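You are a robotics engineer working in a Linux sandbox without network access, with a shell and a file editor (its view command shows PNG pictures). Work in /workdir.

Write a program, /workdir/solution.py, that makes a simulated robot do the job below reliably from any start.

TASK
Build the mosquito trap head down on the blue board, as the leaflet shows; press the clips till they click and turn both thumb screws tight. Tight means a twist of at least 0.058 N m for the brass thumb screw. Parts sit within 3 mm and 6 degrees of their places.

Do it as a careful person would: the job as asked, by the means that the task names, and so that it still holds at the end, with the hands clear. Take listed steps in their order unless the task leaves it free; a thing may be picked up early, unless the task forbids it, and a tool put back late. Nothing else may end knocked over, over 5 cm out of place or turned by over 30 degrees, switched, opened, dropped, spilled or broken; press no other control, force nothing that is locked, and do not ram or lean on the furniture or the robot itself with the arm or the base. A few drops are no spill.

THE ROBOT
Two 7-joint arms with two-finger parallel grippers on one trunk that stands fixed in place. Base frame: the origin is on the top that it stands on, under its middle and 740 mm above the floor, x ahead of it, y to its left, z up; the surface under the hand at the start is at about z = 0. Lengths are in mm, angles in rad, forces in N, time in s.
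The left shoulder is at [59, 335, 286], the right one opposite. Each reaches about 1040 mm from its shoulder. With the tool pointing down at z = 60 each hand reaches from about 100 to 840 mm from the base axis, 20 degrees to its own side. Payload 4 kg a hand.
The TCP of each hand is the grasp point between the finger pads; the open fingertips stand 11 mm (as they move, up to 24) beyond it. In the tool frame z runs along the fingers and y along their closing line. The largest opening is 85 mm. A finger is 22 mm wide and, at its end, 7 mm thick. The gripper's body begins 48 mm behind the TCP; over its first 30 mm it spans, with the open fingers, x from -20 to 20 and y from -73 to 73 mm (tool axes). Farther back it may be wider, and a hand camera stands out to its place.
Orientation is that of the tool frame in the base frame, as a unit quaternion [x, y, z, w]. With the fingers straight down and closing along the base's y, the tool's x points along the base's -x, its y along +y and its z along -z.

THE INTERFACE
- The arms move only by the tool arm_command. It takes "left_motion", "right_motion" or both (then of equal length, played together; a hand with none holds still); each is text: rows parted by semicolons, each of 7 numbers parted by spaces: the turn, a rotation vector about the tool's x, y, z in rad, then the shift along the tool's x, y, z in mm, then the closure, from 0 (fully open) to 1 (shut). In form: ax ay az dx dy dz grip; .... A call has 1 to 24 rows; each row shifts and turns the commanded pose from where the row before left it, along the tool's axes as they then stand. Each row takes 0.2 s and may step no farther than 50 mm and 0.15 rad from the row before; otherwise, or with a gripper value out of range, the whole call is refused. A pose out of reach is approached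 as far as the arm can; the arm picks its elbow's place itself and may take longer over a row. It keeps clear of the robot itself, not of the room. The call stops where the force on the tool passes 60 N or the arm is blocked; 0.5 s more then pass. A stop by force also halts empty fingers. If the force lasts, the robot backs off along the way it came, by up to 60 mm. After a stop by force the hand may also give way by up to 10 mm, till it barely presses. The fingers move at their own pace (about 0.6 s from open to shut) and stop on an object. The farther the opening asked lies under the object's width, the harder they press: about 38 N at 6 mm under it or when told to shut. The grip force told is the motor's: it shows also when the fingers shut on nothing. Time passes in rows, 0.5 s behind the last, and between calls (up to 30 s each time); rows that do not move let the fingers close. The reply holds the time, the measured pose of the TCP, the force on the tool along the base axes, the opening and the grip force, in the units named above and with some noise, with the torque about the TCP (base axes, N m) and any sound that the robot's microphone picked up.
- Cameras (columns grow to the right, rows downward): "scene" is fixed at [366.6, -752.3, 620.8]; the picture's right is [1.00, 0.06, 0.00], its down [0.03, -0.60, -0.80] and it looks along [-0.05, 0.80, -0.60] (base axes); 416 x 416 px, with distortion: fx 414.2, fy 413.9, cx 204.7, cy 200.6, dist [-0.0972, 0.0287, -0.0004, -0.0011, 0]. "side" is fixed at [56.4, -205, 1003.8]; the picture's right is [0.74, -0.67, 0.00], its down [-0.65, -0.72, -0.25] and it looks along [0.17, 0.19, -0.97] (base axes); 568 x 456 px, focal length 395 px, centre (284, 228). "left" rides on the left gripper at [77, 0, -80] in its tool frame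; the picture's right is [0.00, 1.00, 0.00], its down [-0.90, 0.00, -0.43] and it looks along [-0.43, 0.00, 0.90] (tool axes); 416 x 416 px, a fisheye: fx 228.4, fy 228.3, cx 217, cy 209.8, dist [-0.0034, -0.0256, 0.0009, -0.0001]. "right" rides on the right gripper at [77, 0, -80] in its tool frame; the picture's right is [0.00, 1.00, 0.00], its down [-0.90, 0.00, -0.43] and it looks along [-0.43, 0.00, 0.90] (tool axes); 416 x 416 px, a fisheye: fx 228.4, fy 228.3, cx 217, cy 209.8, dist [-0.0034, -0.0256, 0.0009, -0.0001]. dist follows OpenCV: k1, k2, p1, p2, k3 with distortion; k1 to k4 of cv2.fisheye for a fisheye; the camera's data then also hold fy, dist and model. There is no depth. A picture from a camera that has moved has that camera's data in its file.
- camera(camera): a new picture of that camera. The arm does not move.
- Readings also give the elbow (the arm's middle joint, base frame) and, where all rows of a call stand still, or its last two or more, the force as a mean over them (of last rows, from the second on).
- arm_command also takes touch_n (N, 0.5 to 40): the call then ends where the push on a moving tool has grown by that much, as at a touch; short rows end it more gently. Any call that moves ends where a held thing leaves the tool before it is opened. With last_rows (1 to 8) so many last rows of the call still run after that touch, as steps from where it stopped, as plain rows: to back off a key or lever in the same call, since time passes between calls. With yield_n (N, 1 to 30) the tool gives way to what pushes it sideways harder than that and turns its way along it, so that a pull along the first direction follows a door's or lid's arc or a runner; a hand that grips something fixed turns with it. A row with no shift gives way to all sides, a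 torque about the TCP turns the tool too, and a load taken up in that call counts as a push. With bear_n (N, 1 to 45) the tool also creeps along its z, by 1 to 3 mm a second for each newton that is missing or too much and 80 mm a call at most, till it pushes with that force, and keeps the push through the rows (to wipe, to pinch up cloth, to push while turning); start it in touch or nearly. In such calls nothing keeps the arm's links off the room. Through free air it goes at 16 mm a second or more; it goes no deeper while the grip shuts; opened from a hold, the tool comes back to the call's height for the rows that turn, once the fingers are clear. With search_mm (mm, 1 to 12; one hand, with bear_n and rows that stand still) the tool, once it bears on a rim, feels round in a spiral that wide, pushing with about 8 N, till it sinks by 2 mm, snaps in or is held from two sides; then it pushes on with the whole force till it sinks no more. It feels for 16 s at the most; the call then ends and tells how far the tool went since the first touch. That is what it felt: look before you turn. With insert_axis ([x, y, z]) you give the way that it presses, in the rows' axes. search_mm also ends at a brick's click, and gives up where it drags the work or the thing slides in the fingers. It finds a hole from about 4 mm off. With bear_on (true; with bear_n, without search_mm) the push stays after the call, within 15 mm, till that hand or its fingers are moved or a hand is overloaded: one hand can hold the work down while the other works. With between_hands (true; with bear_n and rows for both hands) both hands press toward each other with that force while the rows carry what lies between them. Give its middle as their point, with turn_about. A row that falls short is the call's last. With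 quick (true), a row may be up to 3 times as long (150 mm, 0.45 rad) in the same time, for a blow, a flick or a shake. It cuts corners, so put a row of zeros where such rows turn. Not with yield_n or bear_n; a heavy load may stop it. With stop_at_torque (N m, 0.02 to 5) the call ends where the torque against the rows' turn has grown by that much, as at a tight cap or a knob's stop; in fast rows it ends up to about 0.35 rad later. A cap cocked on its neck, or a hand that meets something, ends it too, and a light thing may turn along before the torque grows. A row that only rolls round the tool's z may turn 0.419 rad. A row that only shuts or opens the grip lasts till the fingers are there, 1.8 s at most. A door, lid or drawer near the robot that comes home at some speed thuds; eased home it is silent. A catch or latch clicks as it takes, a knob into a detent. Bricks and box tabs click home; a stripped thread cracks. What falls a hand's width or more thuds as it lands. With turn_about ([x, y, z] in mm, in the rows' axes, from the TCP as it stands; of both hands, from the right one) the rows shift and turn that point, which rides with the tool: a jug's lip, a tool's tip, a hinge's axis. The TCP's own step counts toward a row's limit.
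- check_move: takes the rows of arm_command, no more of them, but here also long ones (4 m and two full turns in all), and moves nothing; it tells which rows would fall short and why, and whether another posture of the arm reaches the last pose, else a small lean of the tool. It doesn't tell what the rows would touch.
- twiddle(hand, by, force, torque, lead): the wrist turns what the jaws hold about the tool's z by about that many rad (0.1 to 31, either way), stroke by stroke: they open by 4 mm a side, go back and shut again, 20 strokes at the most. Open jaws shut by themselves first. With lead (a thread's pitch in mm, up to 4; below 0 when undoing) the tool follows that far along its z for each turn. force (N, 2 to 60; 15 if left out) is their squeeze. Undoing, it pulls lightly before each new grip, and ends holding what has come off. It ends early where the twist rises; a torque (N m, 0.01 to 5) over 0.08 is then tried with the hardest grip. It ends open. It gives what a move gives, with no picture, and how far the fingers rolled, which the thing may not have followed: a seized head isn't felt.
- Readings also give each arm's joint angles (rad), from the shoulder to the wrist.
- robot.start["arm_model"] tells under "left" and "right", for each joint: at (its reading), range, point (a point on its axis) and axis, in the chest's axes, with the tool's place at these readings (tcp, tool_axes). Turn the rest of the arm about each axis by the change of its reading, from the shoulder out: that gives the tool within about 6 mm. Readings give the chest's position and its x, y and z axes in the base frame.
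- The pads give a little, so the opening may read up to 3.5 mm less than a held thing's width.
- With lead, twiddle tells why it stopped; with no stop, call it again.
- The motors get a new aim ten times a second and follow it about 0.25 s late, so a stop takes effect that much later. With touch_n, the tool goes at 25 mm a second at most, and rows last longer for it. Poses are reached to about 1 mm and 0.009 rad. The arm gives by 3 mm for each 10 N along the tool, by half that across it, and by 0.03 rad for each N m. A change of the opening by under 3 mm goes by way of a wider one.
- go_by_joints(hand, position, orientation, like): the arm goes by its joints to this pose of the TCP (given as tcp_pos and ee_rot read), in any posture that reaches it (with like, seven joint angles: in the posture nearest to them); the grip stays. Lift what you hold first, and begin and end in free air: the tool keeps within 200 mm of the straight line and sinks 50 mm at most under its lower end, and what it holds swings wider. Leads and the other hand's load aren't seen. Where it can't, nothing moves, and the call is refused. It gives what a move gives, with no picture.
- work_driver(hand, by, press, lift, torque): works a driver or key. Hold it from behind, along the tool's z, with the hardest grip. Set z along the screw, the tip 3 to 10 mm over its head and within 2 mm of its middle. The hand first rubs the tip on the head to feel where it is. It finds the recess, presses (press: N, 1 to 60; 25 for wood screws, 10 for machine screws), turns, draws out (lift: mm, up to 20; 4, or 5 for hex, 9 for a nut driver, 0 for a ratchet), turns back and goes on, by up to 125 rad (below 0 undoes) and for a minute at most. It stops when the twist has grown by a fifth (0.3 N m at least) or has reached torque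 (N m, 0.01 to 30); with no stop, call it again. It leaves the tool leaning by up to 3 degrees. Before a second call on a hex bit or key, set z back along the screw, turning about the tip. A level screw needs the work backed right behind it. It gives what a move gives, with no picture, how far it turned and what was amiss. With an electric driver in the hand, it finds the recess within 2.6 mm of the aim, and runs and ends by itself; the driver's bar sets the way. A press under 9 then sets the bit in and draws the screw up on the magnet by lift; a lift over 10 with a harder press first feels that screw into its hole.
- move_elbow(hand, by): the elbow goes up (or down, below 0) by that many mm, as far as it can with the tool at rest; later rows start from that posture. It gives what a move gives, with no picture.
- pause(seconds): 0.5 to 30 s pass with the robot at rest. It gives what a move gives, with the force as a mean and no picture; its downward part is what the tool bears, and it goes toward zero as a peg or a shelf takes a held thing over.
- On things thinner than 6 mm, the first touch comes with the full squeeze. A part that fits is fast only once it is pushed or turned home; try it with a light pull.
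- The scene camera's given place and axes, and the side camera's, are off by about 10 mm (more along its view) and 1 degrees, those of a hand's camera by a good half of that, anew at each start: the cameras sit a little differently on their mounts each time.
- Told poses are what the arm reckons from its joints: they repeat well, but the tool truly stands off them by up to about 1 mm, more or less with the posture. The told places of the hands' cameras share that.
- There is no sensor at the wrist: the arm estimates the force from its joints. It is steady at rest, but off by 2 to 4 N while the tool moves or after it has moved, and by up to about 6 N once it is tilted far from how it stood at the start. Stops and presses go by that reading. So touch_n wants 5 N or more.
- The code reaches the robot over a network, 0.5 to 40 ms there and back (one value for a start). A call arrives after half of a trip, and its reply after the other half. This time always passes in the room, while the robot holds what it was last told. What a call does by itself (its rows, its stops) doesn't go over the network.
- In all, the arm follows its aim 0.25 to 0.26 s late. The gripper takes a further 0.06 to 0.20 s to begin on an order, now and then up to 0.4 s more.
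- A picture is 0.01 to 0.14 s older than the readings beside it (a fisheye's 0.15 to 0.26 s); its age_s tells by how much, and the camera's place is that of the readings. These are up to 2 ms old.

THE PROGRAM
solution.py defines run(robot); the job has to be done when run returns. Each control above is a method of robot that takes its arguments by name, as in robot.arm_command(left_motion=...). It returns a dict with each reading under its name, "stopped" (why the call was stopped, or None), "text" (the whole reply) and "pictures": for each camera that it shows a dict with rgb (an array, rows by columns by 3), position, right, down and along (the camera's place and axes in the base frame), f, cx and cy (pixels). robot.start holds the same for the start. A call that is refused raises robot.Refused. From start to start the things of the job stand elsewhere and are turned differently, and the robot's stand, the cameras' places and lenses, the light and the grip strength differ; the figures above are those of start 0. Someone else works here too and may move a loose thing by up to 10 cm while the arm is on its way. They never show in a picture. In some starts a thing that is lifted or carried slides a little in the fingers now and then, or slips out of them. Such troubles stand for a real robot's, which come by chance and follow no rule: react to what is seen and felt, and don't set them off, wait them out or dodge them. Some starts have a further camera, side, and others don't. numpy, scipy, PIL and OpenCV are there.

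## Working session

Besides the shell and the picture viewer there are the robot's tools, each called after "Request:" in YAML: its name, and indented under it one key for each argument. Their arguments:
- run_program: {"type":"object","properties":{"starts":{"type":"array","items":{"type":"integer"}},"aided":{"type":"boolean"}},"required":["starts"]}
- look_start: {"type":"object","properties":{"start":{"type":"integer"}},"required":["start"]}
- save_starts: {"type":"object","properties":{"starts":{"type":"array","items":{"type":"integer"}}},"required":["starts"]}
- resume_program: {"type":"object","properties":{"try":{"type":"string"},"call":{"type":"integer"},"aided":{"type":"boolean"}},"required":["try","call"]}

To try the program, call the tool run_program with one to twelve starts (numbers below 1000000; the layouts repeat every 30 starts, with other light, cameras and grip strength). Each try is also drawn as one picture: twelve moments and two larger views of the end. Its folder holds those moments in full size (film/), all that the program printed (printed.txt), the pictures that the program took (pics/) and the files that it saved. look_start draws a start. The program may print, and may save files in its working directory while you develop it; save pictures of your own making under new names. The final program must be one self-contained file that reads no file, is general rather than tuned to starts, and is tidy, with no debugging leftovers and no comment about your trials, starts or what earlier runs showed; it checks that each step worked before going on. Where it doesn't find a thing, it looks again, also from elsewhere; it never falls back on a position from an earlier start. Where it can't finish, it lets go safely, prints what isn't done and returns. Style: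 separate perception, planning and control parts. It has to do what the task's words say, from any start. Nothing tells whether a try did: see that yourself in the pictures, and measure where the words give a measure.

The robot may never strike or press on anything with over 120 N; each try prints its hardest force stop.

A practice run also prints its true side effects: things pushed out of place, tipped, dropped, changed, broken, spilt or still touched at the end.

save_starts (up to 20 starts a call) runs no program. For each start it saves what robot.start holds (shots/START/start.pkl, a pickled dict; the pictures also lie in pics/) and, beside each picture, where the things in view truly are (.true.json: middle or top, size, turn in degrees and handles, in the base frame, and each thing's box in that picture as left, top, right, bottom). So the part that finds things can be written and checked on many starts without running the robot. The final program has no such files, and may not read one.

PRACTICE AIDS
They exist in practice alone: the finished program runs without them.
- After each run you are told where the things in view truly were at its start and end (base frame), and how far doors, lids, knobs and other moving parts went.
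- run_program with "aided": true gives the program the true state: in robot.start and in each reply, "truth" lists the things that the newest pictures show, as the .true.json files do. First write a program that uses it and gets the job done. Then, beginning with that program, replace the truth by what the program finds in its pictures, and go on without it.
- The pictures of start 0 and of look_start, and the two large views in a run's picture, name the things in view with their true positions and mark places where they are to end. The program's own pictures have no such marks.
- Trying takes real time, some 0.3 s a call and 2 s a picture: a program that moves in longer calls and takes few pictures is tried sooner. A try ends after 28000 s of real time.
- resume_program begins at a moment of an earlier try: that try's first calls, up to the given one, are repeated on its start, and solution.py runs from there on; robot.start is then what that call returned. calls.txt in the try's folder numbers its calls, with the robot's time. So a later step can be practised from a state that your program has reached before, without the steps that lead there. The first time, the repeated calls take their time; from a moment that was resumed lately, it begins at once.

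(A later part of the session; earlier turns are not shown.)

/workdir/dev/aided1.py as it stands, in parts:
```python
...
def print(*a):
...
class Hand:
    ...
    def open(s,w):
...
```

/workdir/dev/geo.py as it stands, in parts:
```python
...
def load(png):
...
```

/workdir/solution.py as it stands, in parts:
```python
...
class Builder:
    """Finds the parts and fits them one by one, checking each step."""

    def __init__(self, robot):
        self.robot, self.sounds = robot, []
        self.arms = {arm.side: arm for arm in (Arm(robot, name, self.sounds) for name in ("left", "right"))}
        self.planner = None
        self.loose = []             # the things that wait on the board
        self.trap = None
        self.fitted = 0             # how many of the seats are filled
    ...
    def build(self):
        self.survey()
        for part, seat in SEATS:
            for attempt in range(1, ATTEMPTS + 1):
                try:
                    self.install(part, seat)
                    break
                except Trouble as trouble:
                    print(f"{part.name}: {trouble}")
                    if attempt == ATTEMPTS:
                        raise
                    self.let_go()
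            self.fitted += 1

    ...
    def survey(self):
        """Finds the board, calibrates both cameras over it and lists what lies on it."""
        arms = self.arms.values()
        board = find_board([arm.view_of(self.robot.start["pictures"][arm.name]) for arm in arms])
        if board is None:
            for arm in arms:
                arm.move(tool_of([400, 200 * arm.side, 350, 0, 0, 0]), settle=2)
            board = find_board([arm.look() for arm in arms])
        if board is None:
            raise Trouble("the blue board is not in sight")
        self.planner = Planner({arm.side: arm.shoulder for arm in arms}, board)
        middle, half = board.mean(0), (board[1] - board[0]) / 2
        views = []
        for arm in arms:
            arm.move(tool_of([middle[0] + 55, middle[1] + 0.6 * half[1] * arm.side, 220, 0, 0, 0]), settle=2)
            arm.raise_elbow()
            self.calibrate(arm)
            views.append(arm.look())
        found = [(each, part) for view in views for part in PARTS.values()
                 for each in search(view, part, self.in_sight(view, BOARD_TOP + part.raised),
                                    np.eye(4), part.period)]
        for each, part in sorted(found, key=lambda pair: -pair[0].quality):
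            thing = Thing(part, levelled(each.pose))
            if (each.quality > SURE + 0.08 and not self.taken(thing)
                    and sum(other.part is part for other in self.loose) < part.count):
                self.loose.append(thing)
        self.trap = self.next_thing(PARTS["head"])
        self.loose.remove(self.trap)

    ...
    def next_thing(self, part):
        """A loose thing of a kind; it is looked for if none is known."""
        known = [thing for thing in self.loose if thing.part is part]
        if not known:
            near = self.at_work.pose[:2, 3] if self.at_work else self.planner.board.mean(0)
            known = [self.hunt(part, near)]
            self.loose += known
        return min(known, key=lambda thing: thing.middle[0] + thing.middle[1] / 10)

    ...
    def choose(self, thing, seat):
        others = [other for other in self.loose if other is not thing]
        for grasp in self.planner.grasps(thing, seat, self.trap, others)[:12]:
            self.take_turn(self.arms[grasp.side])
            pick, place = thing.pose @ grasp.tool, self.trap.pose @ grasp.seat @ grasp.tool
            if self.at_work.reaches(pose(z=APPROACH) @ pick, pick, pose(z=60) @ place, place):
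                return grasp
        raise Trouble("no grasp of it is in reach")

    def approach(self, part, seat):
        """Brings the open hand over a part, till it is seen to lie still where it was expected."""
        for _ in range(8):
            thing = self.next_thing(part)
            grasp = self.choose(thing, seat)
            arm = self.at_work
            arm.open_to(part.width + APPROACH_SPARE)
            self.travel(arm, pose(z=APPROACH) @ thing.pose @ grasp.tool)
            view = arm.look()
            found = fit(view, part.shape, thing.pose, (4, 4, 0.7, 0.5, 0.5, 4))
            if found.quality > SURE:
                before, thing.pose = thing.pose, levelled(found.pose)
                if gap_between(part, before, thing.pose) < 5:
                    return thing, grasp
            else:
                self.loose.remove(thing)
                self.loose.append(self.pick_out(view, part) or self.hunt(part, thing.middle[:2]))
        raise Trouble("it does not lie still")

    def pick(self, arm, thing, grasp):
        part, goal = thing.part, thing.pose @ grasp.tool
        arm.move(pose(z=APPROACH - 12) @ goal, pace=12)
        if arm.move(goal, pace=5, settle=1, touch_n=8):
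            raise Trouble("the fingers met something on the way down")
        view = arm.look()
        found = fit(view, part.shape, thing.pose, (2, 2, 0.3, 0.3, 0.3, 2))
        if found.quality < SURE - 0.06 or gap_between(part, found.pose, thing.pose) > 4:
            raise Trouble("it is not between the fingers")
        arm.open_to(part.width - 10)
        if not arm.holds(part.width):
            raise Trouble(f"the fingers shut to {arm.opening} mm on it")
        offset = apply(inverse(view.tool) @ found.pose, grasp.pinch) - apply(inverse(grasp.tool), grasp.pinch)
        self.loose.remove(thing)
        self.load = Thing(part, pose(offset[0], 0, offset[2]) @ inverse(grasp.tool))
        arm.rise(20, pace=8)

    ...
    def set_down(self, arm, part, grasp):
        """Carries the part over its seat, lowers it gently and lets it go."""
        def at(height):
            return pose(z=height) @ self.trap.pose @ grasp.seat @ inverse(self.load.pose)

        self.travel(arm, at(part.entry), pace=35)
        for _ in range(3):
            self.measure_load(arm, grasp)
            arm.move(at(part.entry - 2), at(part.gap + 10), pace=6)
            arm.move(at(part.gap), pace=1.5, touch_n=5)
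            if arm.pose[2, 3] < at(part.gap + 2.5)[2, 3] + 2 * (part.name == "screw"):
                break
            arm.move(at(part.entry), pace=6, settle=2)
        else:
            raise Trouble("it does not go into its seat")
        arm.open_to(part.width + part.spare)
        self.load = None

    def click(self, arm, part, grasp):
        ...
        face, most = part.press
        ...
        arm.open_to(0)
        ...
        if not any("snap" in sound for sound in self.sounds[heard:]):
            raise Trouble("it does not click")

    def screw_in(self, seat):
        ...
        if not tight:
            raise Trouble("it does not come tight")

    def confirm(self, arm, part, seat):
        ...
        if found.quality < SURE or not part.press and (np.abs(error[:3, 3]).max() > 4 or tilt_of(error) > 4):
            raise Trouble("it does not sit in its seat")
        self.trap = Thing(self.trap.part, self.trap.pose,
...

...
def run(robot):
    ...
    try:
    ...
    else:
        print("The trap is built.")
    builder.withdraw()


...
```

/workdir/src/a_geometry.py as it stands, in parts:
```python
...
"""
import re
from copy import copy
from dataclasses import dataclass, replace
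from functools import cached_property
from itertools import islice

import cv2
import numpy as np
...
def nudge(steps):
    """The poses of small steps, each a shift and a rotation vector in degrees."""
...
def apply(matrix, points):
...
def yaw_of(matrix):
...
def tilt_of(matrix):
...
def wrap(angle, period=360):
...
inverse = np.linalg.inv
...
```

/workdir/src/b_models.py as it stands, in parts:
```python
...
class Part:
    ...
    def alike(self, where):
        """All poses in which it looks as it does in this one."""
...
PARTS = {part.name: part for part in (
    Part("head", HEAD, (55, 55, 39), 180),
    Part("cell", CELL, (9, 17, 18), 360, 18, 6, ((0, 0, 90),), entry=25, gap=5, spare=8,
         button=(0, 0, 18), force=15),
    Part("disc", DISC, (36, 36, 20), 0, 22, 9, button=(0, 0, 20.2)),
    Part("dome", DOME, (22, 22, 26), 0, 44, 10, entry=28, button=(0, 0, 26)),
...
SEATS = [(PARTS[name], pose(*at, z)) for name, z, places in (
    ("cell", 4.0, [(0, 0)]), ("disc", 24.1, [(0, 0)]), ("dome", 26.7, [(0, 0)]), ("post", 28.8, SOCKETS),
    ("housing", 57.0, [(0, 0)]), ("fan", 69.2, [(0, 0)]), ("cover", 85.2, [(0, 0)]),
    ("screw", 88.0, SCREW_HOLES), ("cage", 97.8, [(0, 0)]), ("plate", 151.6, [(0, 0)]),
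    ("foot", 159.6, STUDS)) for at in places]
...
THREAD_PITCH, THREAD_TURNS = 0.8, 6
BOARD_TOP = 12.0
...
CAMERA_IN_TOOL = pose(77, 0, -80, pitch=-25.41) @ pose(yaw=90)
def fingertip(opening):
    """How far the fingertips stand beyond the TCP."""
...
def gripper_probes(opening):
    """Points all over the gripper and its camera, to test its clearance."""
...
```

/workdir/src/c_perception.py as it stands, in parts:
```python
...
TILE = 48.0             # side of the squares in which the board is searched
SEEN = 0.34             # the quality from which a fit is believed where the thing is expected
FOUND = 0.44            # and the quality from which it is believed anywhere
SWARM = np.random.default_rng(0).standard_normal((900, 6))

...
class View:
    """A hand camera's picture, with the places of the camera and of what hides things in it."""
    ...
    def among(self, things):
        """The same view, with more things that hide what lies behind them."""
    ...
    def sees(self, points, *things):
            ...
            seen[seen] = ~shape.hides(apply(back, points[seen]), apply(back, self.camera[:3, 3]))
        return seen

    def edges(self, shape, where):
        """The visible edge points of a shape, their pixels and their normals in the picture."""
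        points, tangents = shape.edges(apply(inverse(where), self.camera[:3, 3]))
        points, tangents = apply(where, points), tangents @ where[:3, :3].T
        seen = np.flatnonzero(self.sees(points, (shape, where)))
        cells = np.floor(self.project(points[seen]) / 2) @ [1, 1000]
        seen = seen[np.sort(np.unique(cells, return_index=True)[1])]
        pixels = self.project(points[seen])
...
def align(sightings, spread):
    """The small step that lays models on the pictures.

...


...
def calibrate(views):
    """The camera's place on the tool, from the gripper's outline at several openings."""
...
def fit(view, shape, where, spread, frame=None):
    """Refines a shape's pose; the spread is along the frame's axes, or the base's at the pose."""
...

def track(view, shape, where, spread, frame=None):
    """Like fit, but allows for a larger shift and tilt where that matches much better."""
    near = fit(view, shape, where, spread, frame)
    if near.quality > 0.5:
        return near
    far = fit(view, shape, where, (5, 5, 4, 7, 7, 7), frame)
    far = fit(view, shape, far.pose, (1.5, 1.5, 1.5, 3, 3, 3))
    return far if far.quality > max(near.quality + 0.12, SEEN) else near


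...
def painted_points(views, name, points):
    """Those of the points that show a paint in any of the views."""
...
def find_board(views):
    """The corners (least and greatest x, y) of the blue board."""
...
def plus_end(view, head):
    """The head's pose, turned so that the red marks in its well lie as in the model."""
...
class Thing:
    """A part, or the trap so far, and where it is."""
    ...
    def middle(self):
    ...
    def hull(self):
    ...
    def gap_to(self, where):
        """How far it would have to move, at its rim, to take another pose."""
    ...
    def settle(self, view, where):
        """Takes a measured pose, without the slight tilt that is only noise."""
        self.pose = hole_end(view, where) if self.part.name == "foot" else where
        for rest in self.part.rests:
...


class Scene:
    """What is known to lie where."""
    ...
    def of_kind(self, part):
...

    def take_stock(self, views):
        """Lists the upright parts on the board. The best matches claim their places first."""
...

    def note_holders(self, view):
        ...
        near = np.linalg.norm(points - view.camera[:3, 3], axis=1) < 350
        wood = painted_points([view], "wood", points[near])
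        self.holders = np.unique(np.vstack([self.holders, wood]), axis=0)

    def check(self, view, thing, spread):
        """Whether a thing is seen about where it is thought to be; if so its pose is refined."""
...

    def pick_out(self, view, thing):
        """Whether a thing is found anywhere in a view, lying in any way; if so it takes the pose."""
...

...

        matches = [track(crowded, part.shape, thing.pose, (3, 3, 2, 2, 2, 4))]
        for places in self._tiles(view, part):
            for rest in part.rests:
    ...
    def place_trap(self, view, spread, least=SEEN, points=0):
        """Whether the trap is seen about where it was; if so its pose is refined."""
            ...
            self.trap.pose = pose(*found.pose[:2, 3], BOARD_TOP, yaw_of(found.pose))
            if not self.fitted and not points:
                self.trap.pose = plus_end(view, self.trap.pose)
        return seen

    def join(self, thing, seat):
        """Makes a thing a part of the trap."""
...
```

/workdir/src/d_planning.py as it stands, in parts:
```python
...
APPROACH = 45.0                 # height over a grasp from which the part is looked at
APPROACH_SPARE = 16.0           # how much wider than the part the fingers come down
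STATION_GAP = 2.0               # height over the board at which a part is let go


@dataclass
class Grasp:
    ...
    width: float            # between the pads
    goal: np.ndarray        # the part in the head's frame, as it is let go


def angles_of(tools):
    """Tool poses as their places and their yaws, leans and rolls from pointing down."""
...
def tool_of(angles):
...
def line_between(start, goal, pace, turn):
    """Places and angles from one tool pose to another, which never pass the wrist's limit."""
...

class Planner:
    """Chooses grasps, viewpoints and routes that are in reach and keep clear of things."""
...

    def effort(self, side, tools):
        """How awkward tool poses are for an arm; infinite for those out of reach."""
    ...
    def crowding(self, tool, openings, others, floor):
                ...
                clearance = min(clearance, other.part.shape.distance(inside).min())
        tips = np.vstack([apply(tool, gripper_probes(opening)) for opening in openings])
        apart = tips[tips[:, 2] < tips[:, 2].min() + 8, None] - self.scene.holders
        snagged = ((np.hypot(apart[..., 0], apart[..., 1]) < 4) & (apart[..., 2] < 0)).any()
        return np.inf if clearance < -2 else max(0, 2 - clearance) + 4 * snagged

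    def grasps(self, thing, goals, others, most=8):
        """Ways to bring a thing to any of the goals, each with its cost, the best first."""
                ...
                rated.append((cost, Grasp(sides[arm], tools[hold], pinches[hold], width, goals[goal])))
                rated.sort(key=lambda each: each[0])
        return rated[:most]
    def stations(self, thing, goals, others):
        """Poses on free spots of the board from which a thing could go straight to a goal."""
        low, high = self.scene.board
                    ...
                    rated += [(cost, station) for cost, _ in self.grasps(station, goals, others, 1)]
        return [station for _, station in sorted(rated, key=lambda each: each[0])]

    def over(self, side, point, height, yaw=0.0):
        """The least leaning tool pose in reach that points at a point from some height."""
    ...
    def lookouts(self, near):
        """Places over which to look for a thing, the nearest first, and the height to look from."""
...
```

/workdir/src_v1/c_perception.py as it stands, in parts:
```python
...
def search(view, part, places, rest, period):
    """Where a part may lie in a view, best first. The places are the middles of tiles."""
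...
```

```bash
cd /workdir && python - <<'EOF'
import re
def sub(path, old, new):
    s=open(path).read(); assert s.count(old)==1,(path,old,s.count(old)); open(path,'w').write(s.replace(old,new))
P='src/c_perception.py'; D='src/d_planning.py'; A='src/a_geometry.py'
sub(A,'import re\nfrom copy','import re\nfrom contextlib import suppress\nfrom copy')
sub(P,'''def track(view, shape, where, spread, frame=None):
    """Like fit, but allows for a larger shift and tilt where that matches much better."""
    near = fit(view, shape, where, spread, frame)
    if near.quality > 0.5:
        return near
    far = fit(view, shape, where, (5, 5, 4, 7, 7, 7), frame)
    far = fit(view, shape, far.pose, (1.5, 1.5, 1.5, 3, 3, 3))
    return far if far.quality > max(near.quality + 0.12, SEEN) else near
''','''def track(view, shape, where, spread, frame=None, wide=(5, 5, 4, 7, 7, 7)):
    """Like fit, but allows for a larger shift and tilt where that matches much better."""
    near = fit(view, shape, where, spread, frame)
    if near.quality > 0.5:
        return near
    far = fit(view, shape, where, wide, frame)
    far = fit(view, shape, far.pose, np.multiply(wide, 0.35), frame)
    return far if far.quality > max(near.quality + 0.12, SEEN) else near


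def in_fingers(view, thing, pinch):
    """Measures a held thing, given in the tool frame. The pads leave it little play across them."""
    where = view.tool @ thing.pose
    small = thing.part.size[0] < 10
    spread = (0.35, 0.4, 1.2, 0.7, 1.0, 1.5) if small else (1.5, 0.6, 1.5, 1.0, 2.0, 2.0)
    pivot = view.tool @ pose(*apply(thing.pose, pinch))
    found = track(view, thing.part.shape, where, spread, pivot, wide=(4, 0.7, 4, 2, 8, 4))
    return Thing(thing.part, inverse(view.tool) @ found.pose) if found.quality > GLIMPSED else thing
''')
sub(P,'''SEEN = 0.34             # the quality from which a fit is believed where the thing is expected
FOUND = 0.44            # and the quality from which it is believed anywhere
''','''GLIMPSED = 0.25         # the quality from which a fit is believed between the fingers,
SEEN = 0.34             # where the thing is expected,
FOUND = 0.44            # and anywhere
''')
sub(P,'''        """Takes a measured pose, without the slight tilt that is only noise."""
        self.pose =''','''        """Takes a measured pose, the same way round as before and without a tilt that is only noise."""
        if tilt_of(where) < 35:
            turns = wrap(yaw_of(np.array(self.part.alike(where))) - yaw_of(self.pose))
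            where = self.part.alike(where)[np.abs(turns).argmin()]
        self.pose =''')
sub(P,'''    def take_stock(self, views):''','''    def top(self):
        """The height of the trap, with whatever lies on it."""
        return max(thing.hull()[:, 2].max() for thing in self.others()
                   if np.linalg.norm((thing.middle - self.trap.middle)[:2]) < 80)

    def take_stock(self, views):''')
sub(P,'''        wood = painted_points([view], "wood", points[near])
        self.holders = np.unique(np.vstack([self.holders, wood]), axis=0)
''','''        self.note_obstacle(painted_points([view], "wood", points[near]))

    def note_obstacle(self, points):
        self.holders = np.unique(np.vstack([self.holders, points]), axis=0)
''')
sub(P,'''    def pick_out(self, view, thing):''','''    def pick_out(self, view, thing, *hints):''')
sub(P,'''        matches = [track(crowded, part.shape, thing.pose, (3, 3, 2, 2, 2, 4))]
''','''        matches = [track(crowded, part.shape, where, (3, 3, 2, 2, 2, 4))
                   for where in (thing.pose, *hints)]
''')
sub(P,'''            if not self.fitted and not points:
                self.trap.pose = plus_end(view, self.trap.pose)
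        return seen
''','''        return seen

    def is_seated(self, view, part, seat):
        """Whether a part is seen to sit in its seat."""
        expected = self.trap.pose @ seat
        found = fit(view.among([self.trap]), part.shape, expected, (1.5, 1.5, 1.5, 1.5, 1.5, 2))
        error = inverse(expected) @ found.pose
        return found.quality > SEEN and np.abs(error[:3, 3]).max() < 4 and tilt_of(error) < 4
''')
sub(D,'''    goal: np.ndarray        # the part in the head's frame, as it is let go
''','''    goal: np.ndarray        # the part in the head's frame, as it is let go
    staged: bool = False    # whether the goal is only a station on the way to the seat
''')
sub(D,'''STATION_GAP = 2.0               # height over the board at which a part is let go
''','''STATION_GAP = 2.0               # height over the board at which a part is let go
STATION_COST = 2.0              # of setting a part down and gripping it anew
AWKWARD = 7.0                   # the cost of a grasp from which a station is considered
''')
sub(D,'''        tips = np.vstack([apply(tool, gripper_probes(opening)) for opening in openings])
        apart = tips[tips[:, 2] < tips[:, 2].min() + 8, None] - self.scene.holders
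        snagged = ((np.hypot(apart[..., 0], apart[..., 1]) < 4) & (apart[..., 2] < 0)).any()
        return np.inf if clearance < -2 else max(0, 2 - clearance) + 4 * snagged
''','''        return np.inf if clearance < -2 else max(0, 2 - clearance) + 4 * self.snags(tool, openings)

    def snags(self, tool, openings):
        """Whether the fingertips would meet a holder."""
        apart = np.vstack([fingertips(tool, each) for each in openings])[:, None] - self.scene.holders
        return ((np.hypot(apart[..., 0], apart[..., 1]) < 4) & (apart[..., 2] < 0)).any()

    def ways(self, thing, seat):
        """Grasps that bring a thing to its seat or, where that is awkward, first to a station."""
        part, others = thing.part, self.scene.others(thing)
        goals = part.alike(pose(z=part.gap) @ seat)
        direct = self.grasps(thing, goals, others)
        yield from by_side([each for each in direct if each[0] < AWKWARD])
        rated = [each for each in direct if each[0] >= AWKWARD]
        for onward, station in self.stations(thing, goals, others)[:12]:
            stages = part.alike(inverse(self.scene.trap.pose) @ pose(z=STATION_GAP) @ station.pose)
            rated += [(STATION_COST + max(cost, onward), replace(grasp, staged=True))
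                      for cost, grasp in self.grasps(thing, stages, others, 2)]
        yield from by_side(sorted(rated, key=itemgetter(0))[:12])
''')
sub(D,'''        """Poses on free spots of the board from which a thing could go straight to a goal."""''','''        """Poses on free spots of the board from which a thing could go to a goal, with that cost."""''')
sub(D,'''        return [station for _, station in sorted(rated, key=lambda each: each[0])]''','''        return sorted(rated, key=itemgetter(0))''')
sub(D,'''rated.sort(key=lambda each: each[0])''','''rated.sort(key=itemgetter(0))''')
sub(D,'''class Planner:''','''def fingertips(tool, opening):
    """The gripper's lowest points."""
    points = apply(tool, gripper_probes(opening))
    return points[points[:, 2] < points[:, 2].min() + 8]


def by_side(rated):
    """Rated grasps without their costs; those of the best one's arm come first."""
    return sorted((grasp for _, grasp in rated), key=lambda grasp: grasp.side != rated[0][1].side)


class Planner:''')
sub(A,'from itertools import islice\n','from itertools import islice\nfrom operator import itemgetter\n')
EOF
cat > src/e_control.py <<'EOF'
# ======================================================================================
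# Control: the arms
# ======================================================================================

STROKE = 4.1            # rad; as far as the wrist turns a screw with one grip
TIGHT_TWIST = 0.12      # N m; twice what counts as tight, and well short of stripping the thread


class Trouble(Exception):
    """A step went wrong."""


class Arm:
    """One arm with its gripper and camera. Rows are relative, so it keeps track of its aim."""

    def __init__(self, robot, name, sounds):
        self.robot, self.name, self.sounds = robot, name, sounds
        self.side = 1 if name == "left" else -1
        self.shoulder = np.add(robot.start["chest position"], (59, 335 * self.side, 0))
        self.reading = robot.start
        self.aim = self.pose
        self.closure = max(0.0, 1 - self.opening / 85)
        self.mount = CAMERA_IN_TOOL
        self.load = None        # the thing in its fingers, with its pose in the tool frame

    @property
    def pose(self):
        matrix = pose(*self.reading[f"{self.name}_tcp_pos"])
        matrix[:3, :3] = Rotation.from_quat(self.reading[f"{self.name}_ee_rot"]).as_matrix()
        return matrix

    @property
    def opening(self):
        return self.reading[f"{self.name}_grip_width"]

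    @property
    def push(self):
        """The upward force on the tool."""
        return self.reading[f"{self.name}_contact_force"][2]

    def probes(self):
        """Points on the gripper and on its load, in the tool frame."""
        probes = gripper_probes(max(self.opening, 85 * (1 - self.closure)))
        return np.vstack([probes, self.load.hull()]) if self.load else probes

    def call(self, control, **arguments):
        try:
            reply = getattr(self.robot, control)(**arguments)
        except self.robot.Refused as refusal:
            self.aim = self.pose
            raise Trouble(f"{control} was refused: {refusal}") from refusal
        for line in re.findall("^heard.*", reply["text"], re.MULTILINE):
            self.sounds.extend(re.findall("snap|pop", line))
        if f"{self.name}_tcp_pos" in reply:
            self.reading = reply
        return reply

    def _motion(self, rows):
        text = "; ".join(" ".join(f"{value:.5f}" for value in row) for row in rows)
        return {f"{self.name}_motion": text}

    def _rows(self, poses, pace, turn=0.14):
        rows, aim = [], self.aim
        for goal in poses:
            spin = Rotation.from_matrix(aim[:3, :3].T @ goal[:3, :3]).as_rotvec()
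            shift = goal[:3, 3] - aim[:3, 3]
            count = int(np.ceil(max(np.linalg.norm(shift) / pace, np.linalg.norm(spin) / turn) - 1e-6))
            for k in range(count):
                axes = aim[:3, :3] @ Rotation.from_rotvec(spin * k / count).as_matrix()
                rows.append([*spin / count, *axes.T @ shift / count, self.closure])
            aim = goal
        return rows

    def _play(self, rows, **options):
        """Plays rows. Returns whether they ended at a touch that was asked for."""
        for first in range(0, len(rows), 24):
            reply = self.call("arm_command", **self._motion(rows[first:first + 24]), **options)
            ended = reply["stopped"] or "out of reach" in reply["text"]
            if ended:
                self.aim = self.pose
            if self.load and ("left the tool" in reply["text"]
                              or self.opening < 85 * (1 - self.closure) + 0.8):
                self.load = None
                raise Trouble("it slipped out of the fingers")
            if ended and "as much as was asked" not in reply["text"]:
                raise Trouble(f"the {self.name} arm was stopped: {reply['stopped'] or 'out of reach'}")
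            if ended:
                return True
        return False

    def move(self, *poses, pace=45.0, settle=0, **options):
        """Goes through poses at some mm a row, then stands still for some rows."""
        rows = self._rows(poses, pace) + [[0] * 6 + [self.closure]] * settle
        self.aim = poses[-1]
        touched = self._play(rows, **options)
        if settle and not touched:
            error = inverse(self.aim) @ self.pose
            spin = np.degrees(Rotation.from_matrix(error[:3, :3]).as_rotvec())
            self.aim = self.aim @ nudge([*0.4 * error[:3, 3], *0.5 * spin])
        return touched

    def rise(self, by, **options):
        return self.move(pose(z=by) @ self.aim, **options)

    def reaches(self, *poses):
        """Whether the arm can follow a short list of poses."""
        line = [tool_of(angles) for ends in zip((self.aim, *poses), poses)
                for angles in line_between(*ends, 1000, 50)[1:]]
        return "short" not in self.call("check_move", **self._motion(self._rows(line, 1000, 2)))["text"]

    def open_to(self, width):
        self.load = None
        closure = float(np.clip(1 - width / 85, 0, 1))
        if abs(closure - self.closure) > 1e-3:
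            self.closure = closure
            self.move(self.aim, settle=1)

    def grip(self, width, load):
        """Shuts the fingers on a thing, which has to stop them at its width."""
        self.open_to(width - 10)
        if not -min(3.6, 0.6 * width) < self.opening - width < 2.5:
            raise Trouble(f"the fingers shut to {self.opening} mm on it")
        self.load = load

    def raise_elbow(self):
        self.call("move_elbow", hand=self.name, by=100)

    def elbow_is_out(self):
        return self.side * (self.reading[f"{self.name}_elbow"][1] - self.shoulder[1]) > 125

    def view_of(self, picture):
        return View(picture, self.pose[:3, 3], self.opening, self.mount)

    def look(self):
        return self.view_of(self.call("camera", camera=self.name)["pictures"][self.name])

    def calibrate_camera(self):
        """Measures how the camera sits on the tool; over other ground if the outline is unclear."""
        for shift in (0, -60, -60):
            self.move(pose(x=shift / 2, y=shift * self.side) @ self.aim, settle=2)
            views = []
            for opening in (30, 58, 85):
                self.open_to(opening)
                views.append(self.look())
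            mount, support = calibrate(views)
            if support > 0.6:
                self.mount = mount
                return
        raise Trouble(f"the {self.name} camera does not show its gripper")

    def press(self, most):
        """Sinks a millimetre at a time, till a clip is heard or the push reaches the limit."""
        rest, heard = self.push, len(self.sounds)
        for _ in range(18):
            self.rise(-1)
            if len(self.sounds) > heard or self.push - rest > most:
                return

    def stroke(self, width, sink):
        """Grips lightly, turns clockwise as far as the wrist goes, opens and turns back."""
        light, self.closure = 1 - (width - 2.5) / 85, 1 - (width + 8) / 85
        self.aim = self.aim @ pose(z=sink)
        self._play([[0, 0, 0, 0, 0, sink, light]] + [[0, 0, STROKE / 10, 0, 0, 0, light]] * 10
                   + [[0] * 6 + [self.closure]] + [[0, 0, -STROKE / 10, 0, 0, 0, self.closure]] * 10)

    def twist_tight(self):
        """Turns what is between the fingers a little further. Returns whether it has come tight."""
        reply = self.call("twiddle", hand=self.name, by=3, force=15, torque=TIGHT_TWIST,
                          lead=THREAD_PITCH)
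        self.aim, self.closure = self.pose, 1 - self.opening / 85
        if "hold nothing" in reply["text"]:
            raise Trouble("the screw is not between the fingers")
        return "rose to the torque" in reply["text"]


EOF
cat > src/f_job.py <<'EOF'
# ======================================================================================
# Control: the job
# ======================================================================================

ATTEMPTS = 6
FEELING = ((0, 0), (0, 1.2), (0, -1.2), (1.2, 0), (-1.2, 0))    # tried in turn where a part catches


class Builder:
    """Finds the parts and fits them one by one, checking each step."""

    def __init__(self, robot):
        self.robot = robot
        self.sounds = []            # what the clips have done since the last part was fitted
        arms = [Arm(robot, name, self.sounds) for name in ("left", "right")]
        self.arms = {arm.side: arm for arm in arms}
        self.scene = self.planner = None
        self.arm = None             # the arm at work; the other is parked
        self.gauge = None           # the arm whose camera last measured the trap

    def build(self):
        self.survey()
        for part, seat in SEATS:
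            thing = self.next_thing(part)
            view = self.install(thing, seat)
            self.scene.join(thing, seat)
            self.sounds.clear()
            self.measure_trap(view)

    def unfitted(self):
        return [part.name for part, _ in SEATS[len(self.scene.fitted) if self.scene else 0:]]

    # ---- Getting about

    def travel(self, goal, pace=45.0, arm=None):
        arm = arm or self.arm
        route = self.planner.route(arm.aim, goal, arm.probes(), self.scene.others())
        arm.move(*route, pace=pace, settle=2)

    def park(self, arm):
        x, y = self.scene.board.mean(0)
        self.travel(tool_of([x + 50, y + 300 * arm.side, 260, 0, 0, 0]), arm=arm)

    def use(self, side):
        """Puts an arm to work and the other out of its way."""
        if self.arm is not self.arms[side]:
            self.park(self.arms[-side])
            self.arm = self.arms[side]
        if self.arm.elbow_is_out():
            self.arm.raise_elbow()

    def take_turn(self, side):
        """Puts an arm to work on the trap, which it measures with its own camera."""
        self.use(side)
        if self.gauge is not self.arm:
            self.measure_trap(self.look_at_trap())

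    def let_go(self):
        """Opens the working hand and lifts it clear."""
        self.arm.open_to(self.arm.opening + 10)
        self.arm.rise(40, pace=15)

    def withdraw(self):
        for arm in self.arms.values() if self.scene else ():
            with suppress(Trouble):
                self.park(arm)

    # ---- Finding things

    def survey(self):
        """Finds the board, calibrates both cameras over it and lists what lies on it."""
        self.scene = scene = Scene(self.locate_board())
        self.planner = Planner({side: arm.shoulder for side, arm in self.arms.items()}, scene)
        (x, y), length = scene.board.mean(0), np.ptp(scene.board[:, 1])
        views = []
        for arm in self.arms.values():
            arm.move(tool_of([x + 55, y + 0.3 * length * arm.side, 220, 0, 0, 0]), settle=2)
            arm.raise_elbow()
            arm.calibrate_camera()
            views.append(arm.look())
        scene.take_stock(views)
        for part in PARTS.values():
            with suppress(Trouble):     # it is looked for again when its turn comes
                while len(scene.of_kind(part)) < part.count:
                    self.discover(part)
        scene.trap = self.next_thing(PARTS["head"])
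        scene.loose.remove(scene.trap)
        self.use(self.planner.side_of(self.next_thing(SEATS[0][0]).middle))
        view = self.measure_trap(self.look_at_trap())
        scene.trap.pose = plus_end(view, scene.trap.pose)

    def locate_board(self):
        arms = self.arms.values()
        board = find_board([arm.view_of(self.robot.start["pictures"][arm.name]) for arm in arms])
        if board is None:
            for arm in arms:
                arm.move(tool_of([400, 200 * arm.side, 350, 0, 0, 0]), settle=2)
            board = find_board([arm.look() for arm in arms])
        if board is None:
            raise Trouble("the blue board is not in sight")
        return board

    def hunt(self, thing, near, *hints):
        """Looks for a thing from several places, the nearest first."""
        places, height = self.planner.lookouts(near[:2])
        for place in places:
            self.use(self.planner.side_of(place))
            self.arm.open_to(85)
            self.travel(self.planner.over(self.arm.side, (*place, BOARD_TOP), height))
            if self.scene.pick_out(self.arm.look(), thing, *hints):
                return
        raise Trouble(f"the {thing.part.name} is nowhere to be seen")

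    def discover(self, part):
        thing = Thing(part, pose(*self.scene.board.mean(0), BOARD_TOP))
        self.hunt(thing, thing.middle)
        self.scene.loose.append(thing)

    def next_thing(self, part):
        """A loose thing of a kind; it is looked for if none is known."""
        if not self.scene.of_kind(part):
            self.discover(part)
        return min(self.scene.of_kind(part), key=lambda thing: thing.middle[0] + thing.middle[1] / 10)

    def look_at_trap(self, yaw=0, above=0):
        self.arm.open_to(70)
        point = *self.scene.trap.pose[:2, 3], self.scene.top() + above
        self.travel(self.planner.over(self.arm.side, point, 69, yaw * self.arm.side))
        return self.arm.look()

    def measure_trap(self, view):
        """Measures the trap from close by, if need be after a search. Returns the view used."""
        trap, side = self.scene.trap, self.arm.side
        for yaw in (40, 0, None):
            if self.scene.place_trap(view, (2.5, 2.5, 0.7, 0.3, 0.3, 2)):
                self.gauge = self.arm
                return view
            if yaw == 0:
                self.hunt(trap, trap.middle)
                self.use(side)
            if yaw is not None:
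                view = self.look_at_trap(yaw)
        raise Trouble("the trap cannot be measured")

    # ---- Fitting one part

    def install(self, thing, seat):
        """Fits a thing, trying again where a step goes wrong. Returns a view of the result."""
        part = thing.part
        for attempt in range(ATTEMPTS):
            try:
                if attempt:
                    self.take_stock_again(thing, seat)
                if not self.is_caught(thing, seat):
                    self.bring(thing, seat)
                if part.name == "screw":
                    self.screw_in(part, seat)
                elif part.button and not self.clicked():
                    self.click(part, seat)
                return self.inspect(part, seat)
            except Trouble as trouble:
                print(f"{part.name}: {trouble}")
                with suppress(Trouble):
                    self.put_back(thing)
                with suppress(Trouble):
                    self.let_go()
        raise Trouble(f"the {part.name} could not be fitted")

    def clicked(self):
        return self.sounds[-1:] == ["snap"]

    def is_caught(self, thing, seat):
        """Whether a clip or a thread holds the thing, so that it must not be picked up."""
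        if thing.part.name == "screw":
            return thing.gap_to(self.scene.trap.pose @ seat) < 9
        return self.clicked()

    def take_stock_again(self, thing, seat):
        """Finds out where a mishap has left the thing and the trap."""
        if not self.clicked():
            near = (thing.middle + self.arm.pose[:3, 3]) / 2
            self.hunt(thing, near, self.scene.trap.pose @ seat)
        self.gauge = None

    def bring(self, thing, seat):
        """Moves a thing into its seat, by way of a station if no grasp serves both places."""
        for _ in range(3):
            grasp = self.approach(thing, seat)
            self.pick(thing, grasp)
            self.set_down(thing, grasp)
            if not grasp.staged:
                return
        raise Trouble("it cannot be turned the right way up")

    def choose(self, thing, seat):
        """The best grasp that the arm can follow."""
        for grasp in self.planner.ways(thing, seat):
            self.take_turn(grasp.side)
            pick, place = thing.pose @ grasp.tool, self.scene.trap.pose @ grasp.goal @ grasp.tool
            if self.arm.reaches(pose(z=APPROACH) @ pick, pick, pose(z=60) @ place, place):
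                return grasp
        raise Trouble("no grasp of it is in reach")

    def approach(self, thing, seat):
        """Brings the open hand over a thing, till that is seen to lie still and to be free."""
        for _ in range(8):
            grasp, before = self.choose(thing, seat), thing.pose
            openings = grasp.width + APPROACH_SPARE, grasp.width
            tight = self.planner.snags(thing.pose @ grasp.tool, openings)
            self.arm.open_to(openings[0])
            self.travel(pose(z=APPROACH) @ thing.pose @ grasp.tool)
            view = self.arm.look()
            self.scene.note_holders(view)
            if self.scene.check(view, thing, (4, 4, 0.7, 0.5, 0.5, 4)):
                free = tight or not self.planner.snags(thing.pose @ grasp.tool, openings)
                if free and thing.gap_to(before) < 5:
                    return grasp
            elif not self.scene.pick_out(view, thing):
                self.hunt(thing, thing.middle)
        raise Trouble("it does not lie still")

    def pick(self, thing, grasp):
        """Comes down on a thing, looks exactly where it lies between the fingers, and lifts it."""
        arm, goal = self.arm, thing.pose @ grasp.tool
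        arm.move(pose(z=APPROACH - 12) @ goal, pace=12)
        if arm.move(goal, pace=5, settle=1, touch_n=8):
            if arm.pose[2, 3] > goal[2, 3] + 3:
                self.scene.note_obstacle(fingertips(arm.pose, arm.opening))
                raise Trouble("the fingers met something on the way down")
            arm.rise(2, settle=2)
        view = arm.look()
        found = fit(view, thing.part.shape, thing.pose, (2, 2, 0.3, 0.3, 0.3, 2))
        if found.quality < GLIMPSED or thing.gap_to(found.pose) > 4.5:
            raise Trouble("it is not between the fingers")
        planned = inverse(grasp.tool)
        x, _, z = apply(inverse(view.tool) @ found.pose, grasp.pinch) - apply(planned, grasp.pinch)
        arm.grip(grasp.width, Thing(thing.part, pose(x, 0, z) @ planned))
        arm.rise(20, pace=8)

    def set_down(self, thing, grasp):
        """Carries the thing over its goal, lowers it gently and lets it go."""
        arm, trap, part, as_picked = self.arm, self.scene.trap, thing.part, self.arm.load
        entry = part.entry - part.gap

        def at(height, offset=(0, 0)):
            return trap.pose @ pose(*offset, height) @ grasp.goal @ inverse(arm.load.pose)

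        self.travel(at(entry), pace=35)
        for offset in FEELING:
            view = arm.look()
            arm.load = in_fingers(view, as_picked, grasp.pinch)
            beyond = view.among([Thing(part, view.tool @ arm.load.pose)])
            if not grasp.staged:
                self.scene.place_trap(beyond, (1.2, 1.2, 0.3, 0.2, 0.2, 0.7), least=0.5, points=130)
            arm.move(at(entry - 2, offset), at(10, offset), pace=6)
            arm.move(at(0, offset), pace=1.5, touch_n=5)
            if self.clicked() or arm.pose[2, 3] < at(2.5)[2, 3]:
                thing.pose = trap.pose @ pose(z=-min(part.gap, STATION_GAP)) @ grasp.goal
                arm.open_to(grasp.width + part.spare)
                return
            arm.move(at(entry), pace=6, settle=2)
        raise Trouble("it does not go into its seat")

    def put_back(self, thing):
        """Takes what the hand holds back to where it was picked."""
        arm = self.arm
        if arm.load and not self.clicked():
            back = thing.pose @ inverse(arm.load.pose)
            self.travel(pose(z=20) @ back, pace=35)
            arm.move(pose(z=1) @ back, pace=3, touch_n=5)

    def click(self, part, seat):
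        """Presses the part with the shut fingertips till its clip clicks."""
        arm, trap = self.arm, self.scene.trap
        button = apply(trap.pose @ seat, part.button)
        start = self.planner.over(arm.side, button, fingertip(0) + part.gap + 2.5,
                                  wrap(yaw_of(trap.pose), 90))
        self.travel(pose(z=self.scene.top() + 10 - button[2]) @ start)
        arm.open_to(0)
        arm.move(start, pace=10, settle=2)
        arm.press(part.force)
        arm.rise(20, pace=10)
        if not self.clicked():
            raise Trouble("it does not click")

    def screw_in(self, part, seat):
        """Runs a screw down by long light strokes of the right wrist and then twists it tight."""
        self.take_turn(-1)
        arm, depth = self.arm, THREAD_PITCH * THREAD_TURNS
        grip = apply(self.scene.trap.pose @ seat, (0, 0, part.tip + depth + fingertip(part.width)))
        tool = tool_of([*grip, 0, 0, 0])
        if np.abs(angles_of(arm.aim) - angles_of(tool)).max() > 4:
            self.travel(pose(z=20) @ tool)
            arm.open_to(part.width + APPROACH_SPARE)
        arm.move(tool, pace=5, settle=1)
        strokes = int(2 * np.pi * THREAD_TURNS / STROKE)
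        for _ in range(strokes):
            arm.stroke(part.width, depth / strokes)
        if not any(arm.twist_tight() for _ in range(8)):
            raise Trouble("it does not come tight")

    def inspect(self, part, seat):
        """A view of the trap with the new part. One that has no clip has to be seen in its seat."""
        self.arm.rise(25, pace=10)
        for yaw in (0, 40):
            view = self.look_at_trap(yaw)
            if self.clicked() if part.button else self.scene.is_seated(view, part, seat):
                return view
        raise Trouble("it does not sit in its seat")


def run(robot):
    builder = Builder(robot)
    try:
        builder.build()
    except Trouble as trouble:
        print(f"Not finished: {trouble}. Still to fit: {', '.join(builder.unfitted()) or 'nothing'}.")
    else:
        print("The trap is built.")
    builder.withdraw()
EOF
python - <<'EOF'
def sub(path, old, new):
    s=open(path).read(); assert s.count(old)==1,(path,old,s.count(old)); open(path,'w').write(s.replace(old,new))
sub('/workdir/src/d_planning.py','''    def effort(self, side, tools):''','''    def side_of(self, point):
        """The arm that is nearer to a point."""
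        return min(self.shoulders, key=lambda side: abs(self.shoulders[side][1] - point[1]))

    def effort(self, side, tools):''')
EOF
cat dev/lib.py; cat dev/sm.py; grep -h "measure_load trap" runs/026_*/log.txt | awk '{print $(NF-3),$(NF-2),$(NF-1),$NF}' | sed 's/[spnq]//g' | python -c "
import sys,numpy as np
a=np.loadtxt(sys.stdin); m=(a[:,0]>.55)&(a[:,2]>130); print(len(a),m.sum(),((a[:,3]>.5)&(a[:,2]>130)).sum(),(m&(a[:,3]>.5)).sum(),(m&(a[:,3]>.55)).sum())"; grep -c snap runs/026_*/log.txt | cut -d: -f2 | xargs; grep -h -o "heard[^']*" runs/02*/log.txt | sort | uniq -c
```

```text
import glob,os,json
_src=''.join(open(f).read() for f in sorted(glob.glob('/workdir/src/[a-z]_*.py')))
open('/workdir/dev/_all.py','w').write(_src)
from _all import *
from data import looks
from geo import load
from PIL import Image
np.set_printoptions(precision=2,suppress=True,linewidth=200)
def view_of(l,mount=CAMERA_IN_TOOL): return View(load(l['file']),l['p'],l['w'],mount)
def crop(view,items,at=None,half=None,n=450,gamma=1):
    "zoomed picture with the model's visible edge points; items: (shape,pose)"
    E=[view.edges(s,T) for s,T in items]; uv=np.vstack([e[1] for e in E])
    c=(uv.min(0)+uv.max(0))/2 if at is None else np.array(at,float); half=half or (uv.max(0)-uv.min(0)).max()/2+8
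    K=n/2/half; M=np.array([[K,0,n/2-K*c[0]],[0,K,n/2-K*c[1]]])
    im=cv2.warpAffine((255*(view.picture['rgb']/255.)**gamma).astype(np.uint8),M,(n,n),flags=cv2.INTER_CUBIC)
    for k,e in enumerate(E):
        for u in e[1]: cv2.circle(im,tuple(np.round(M@[*u,1]).astype(int).tolist()),1,[(255,0,0),(0,255,0),(255,255,0)][k%3],-1)
    return im
def show(ims,nc=4,out='/workdir/v.png'):
    ims=list(ims)
    while len(ims)%nc: ims.append(ims[0]*0)
    Image.fromarray(np.vstack([np.hstack(ims[i:i+nc]) for i in range(0,len(ims),nc)])).save(out)
SH=dict(head=HEAD,cell=CELL,disc=DISC,dome=DOME,post=POST,housing=HOUSING,fan=FAN,cover=COVER,screw=SCREW,cage=CAGE,plate=PLATE,foot=FOOT)
HOME=dict(head=[pose(300,-78,12)],cell=[pose(248,152,12)],disc=[pose(330,169,12)],dome=[pose(470,42,12)],post=[pose(265,232,12),pose(265,277,12)],housing=[pose(445,212,12)],fan=[pose(360,312,12)],cover=[pose(280,-238,14)],
  screw=[pose(475,-68,14),pose(475,-18,14)],cage=[pose(435,-178,12)],plate=[pose(435,-321,12)],foot=[pose(x,y,12) for x,y in ((238,-333),(272,-369),(306,-333),(340,-369))])
def home_of(l):
    n=l['tag'].split()[-1]; return n,min(HOME[n],key=lambda T:np.linalg.norm(T[:2,3]-l['p'][:2]))
import sys,glob,re
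run=sys.argv[1]
for d in sorted(glob.glob(f'/workdir/runs/{int(run):03d}_start*'),key=lambda s:int(s.split('start')[1])):
    print('=====',d.split('/')[-1]); cur=''
    n=0
    for l in open(d+'/log.txt'):
        l=l.rstrip()
        if l.startswith('== install'): cur=l.split()[2]; continue
        show=False
        if l.startswith('!!') or (l.startswith('--') and 'survey' not in l): show=True
        if re.search(r'pop|thud|crack|left the tool|blocked|out of reach.*row',l) and 'move_elbow' not in l: show=True
        m=re.match(r'FIT (\w+) (\w+) \((\S+) (\S+) (\S+) y(\S+) t(\S+)\) d \[(.*)\] s(\S+) p(\S+) n(\S+) q(\S+)',l)
        if m:
            dd=[float(x) for x in m[8].split()]
            if m[2]not in('trap','head') and (max(map(abs,dd))>(4.5 if m[1]=='approach' else 2.4) or float(m[7])>3.5 or float(m[12])<0.38): show=True
            if m[2] in('trap','head') and m[1]!='measure_load' and (max(map(abs,dd))>3.5 or float(m[12])<0.5): show=True
        if 'Traceback' in l: print(l[-600:])
        if show:
            n+=1
            if n<int(sys.argv[2]) if len(sys.argv)>2 else n<16: print(' ',cur,'|',re.sub(r' e \[.*?\]| el -?\d+','',l)[:190])
162 137 135 134 130
12 12 12 12 9 12 12 0 12 12 12 12
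    145 heard: snap
```

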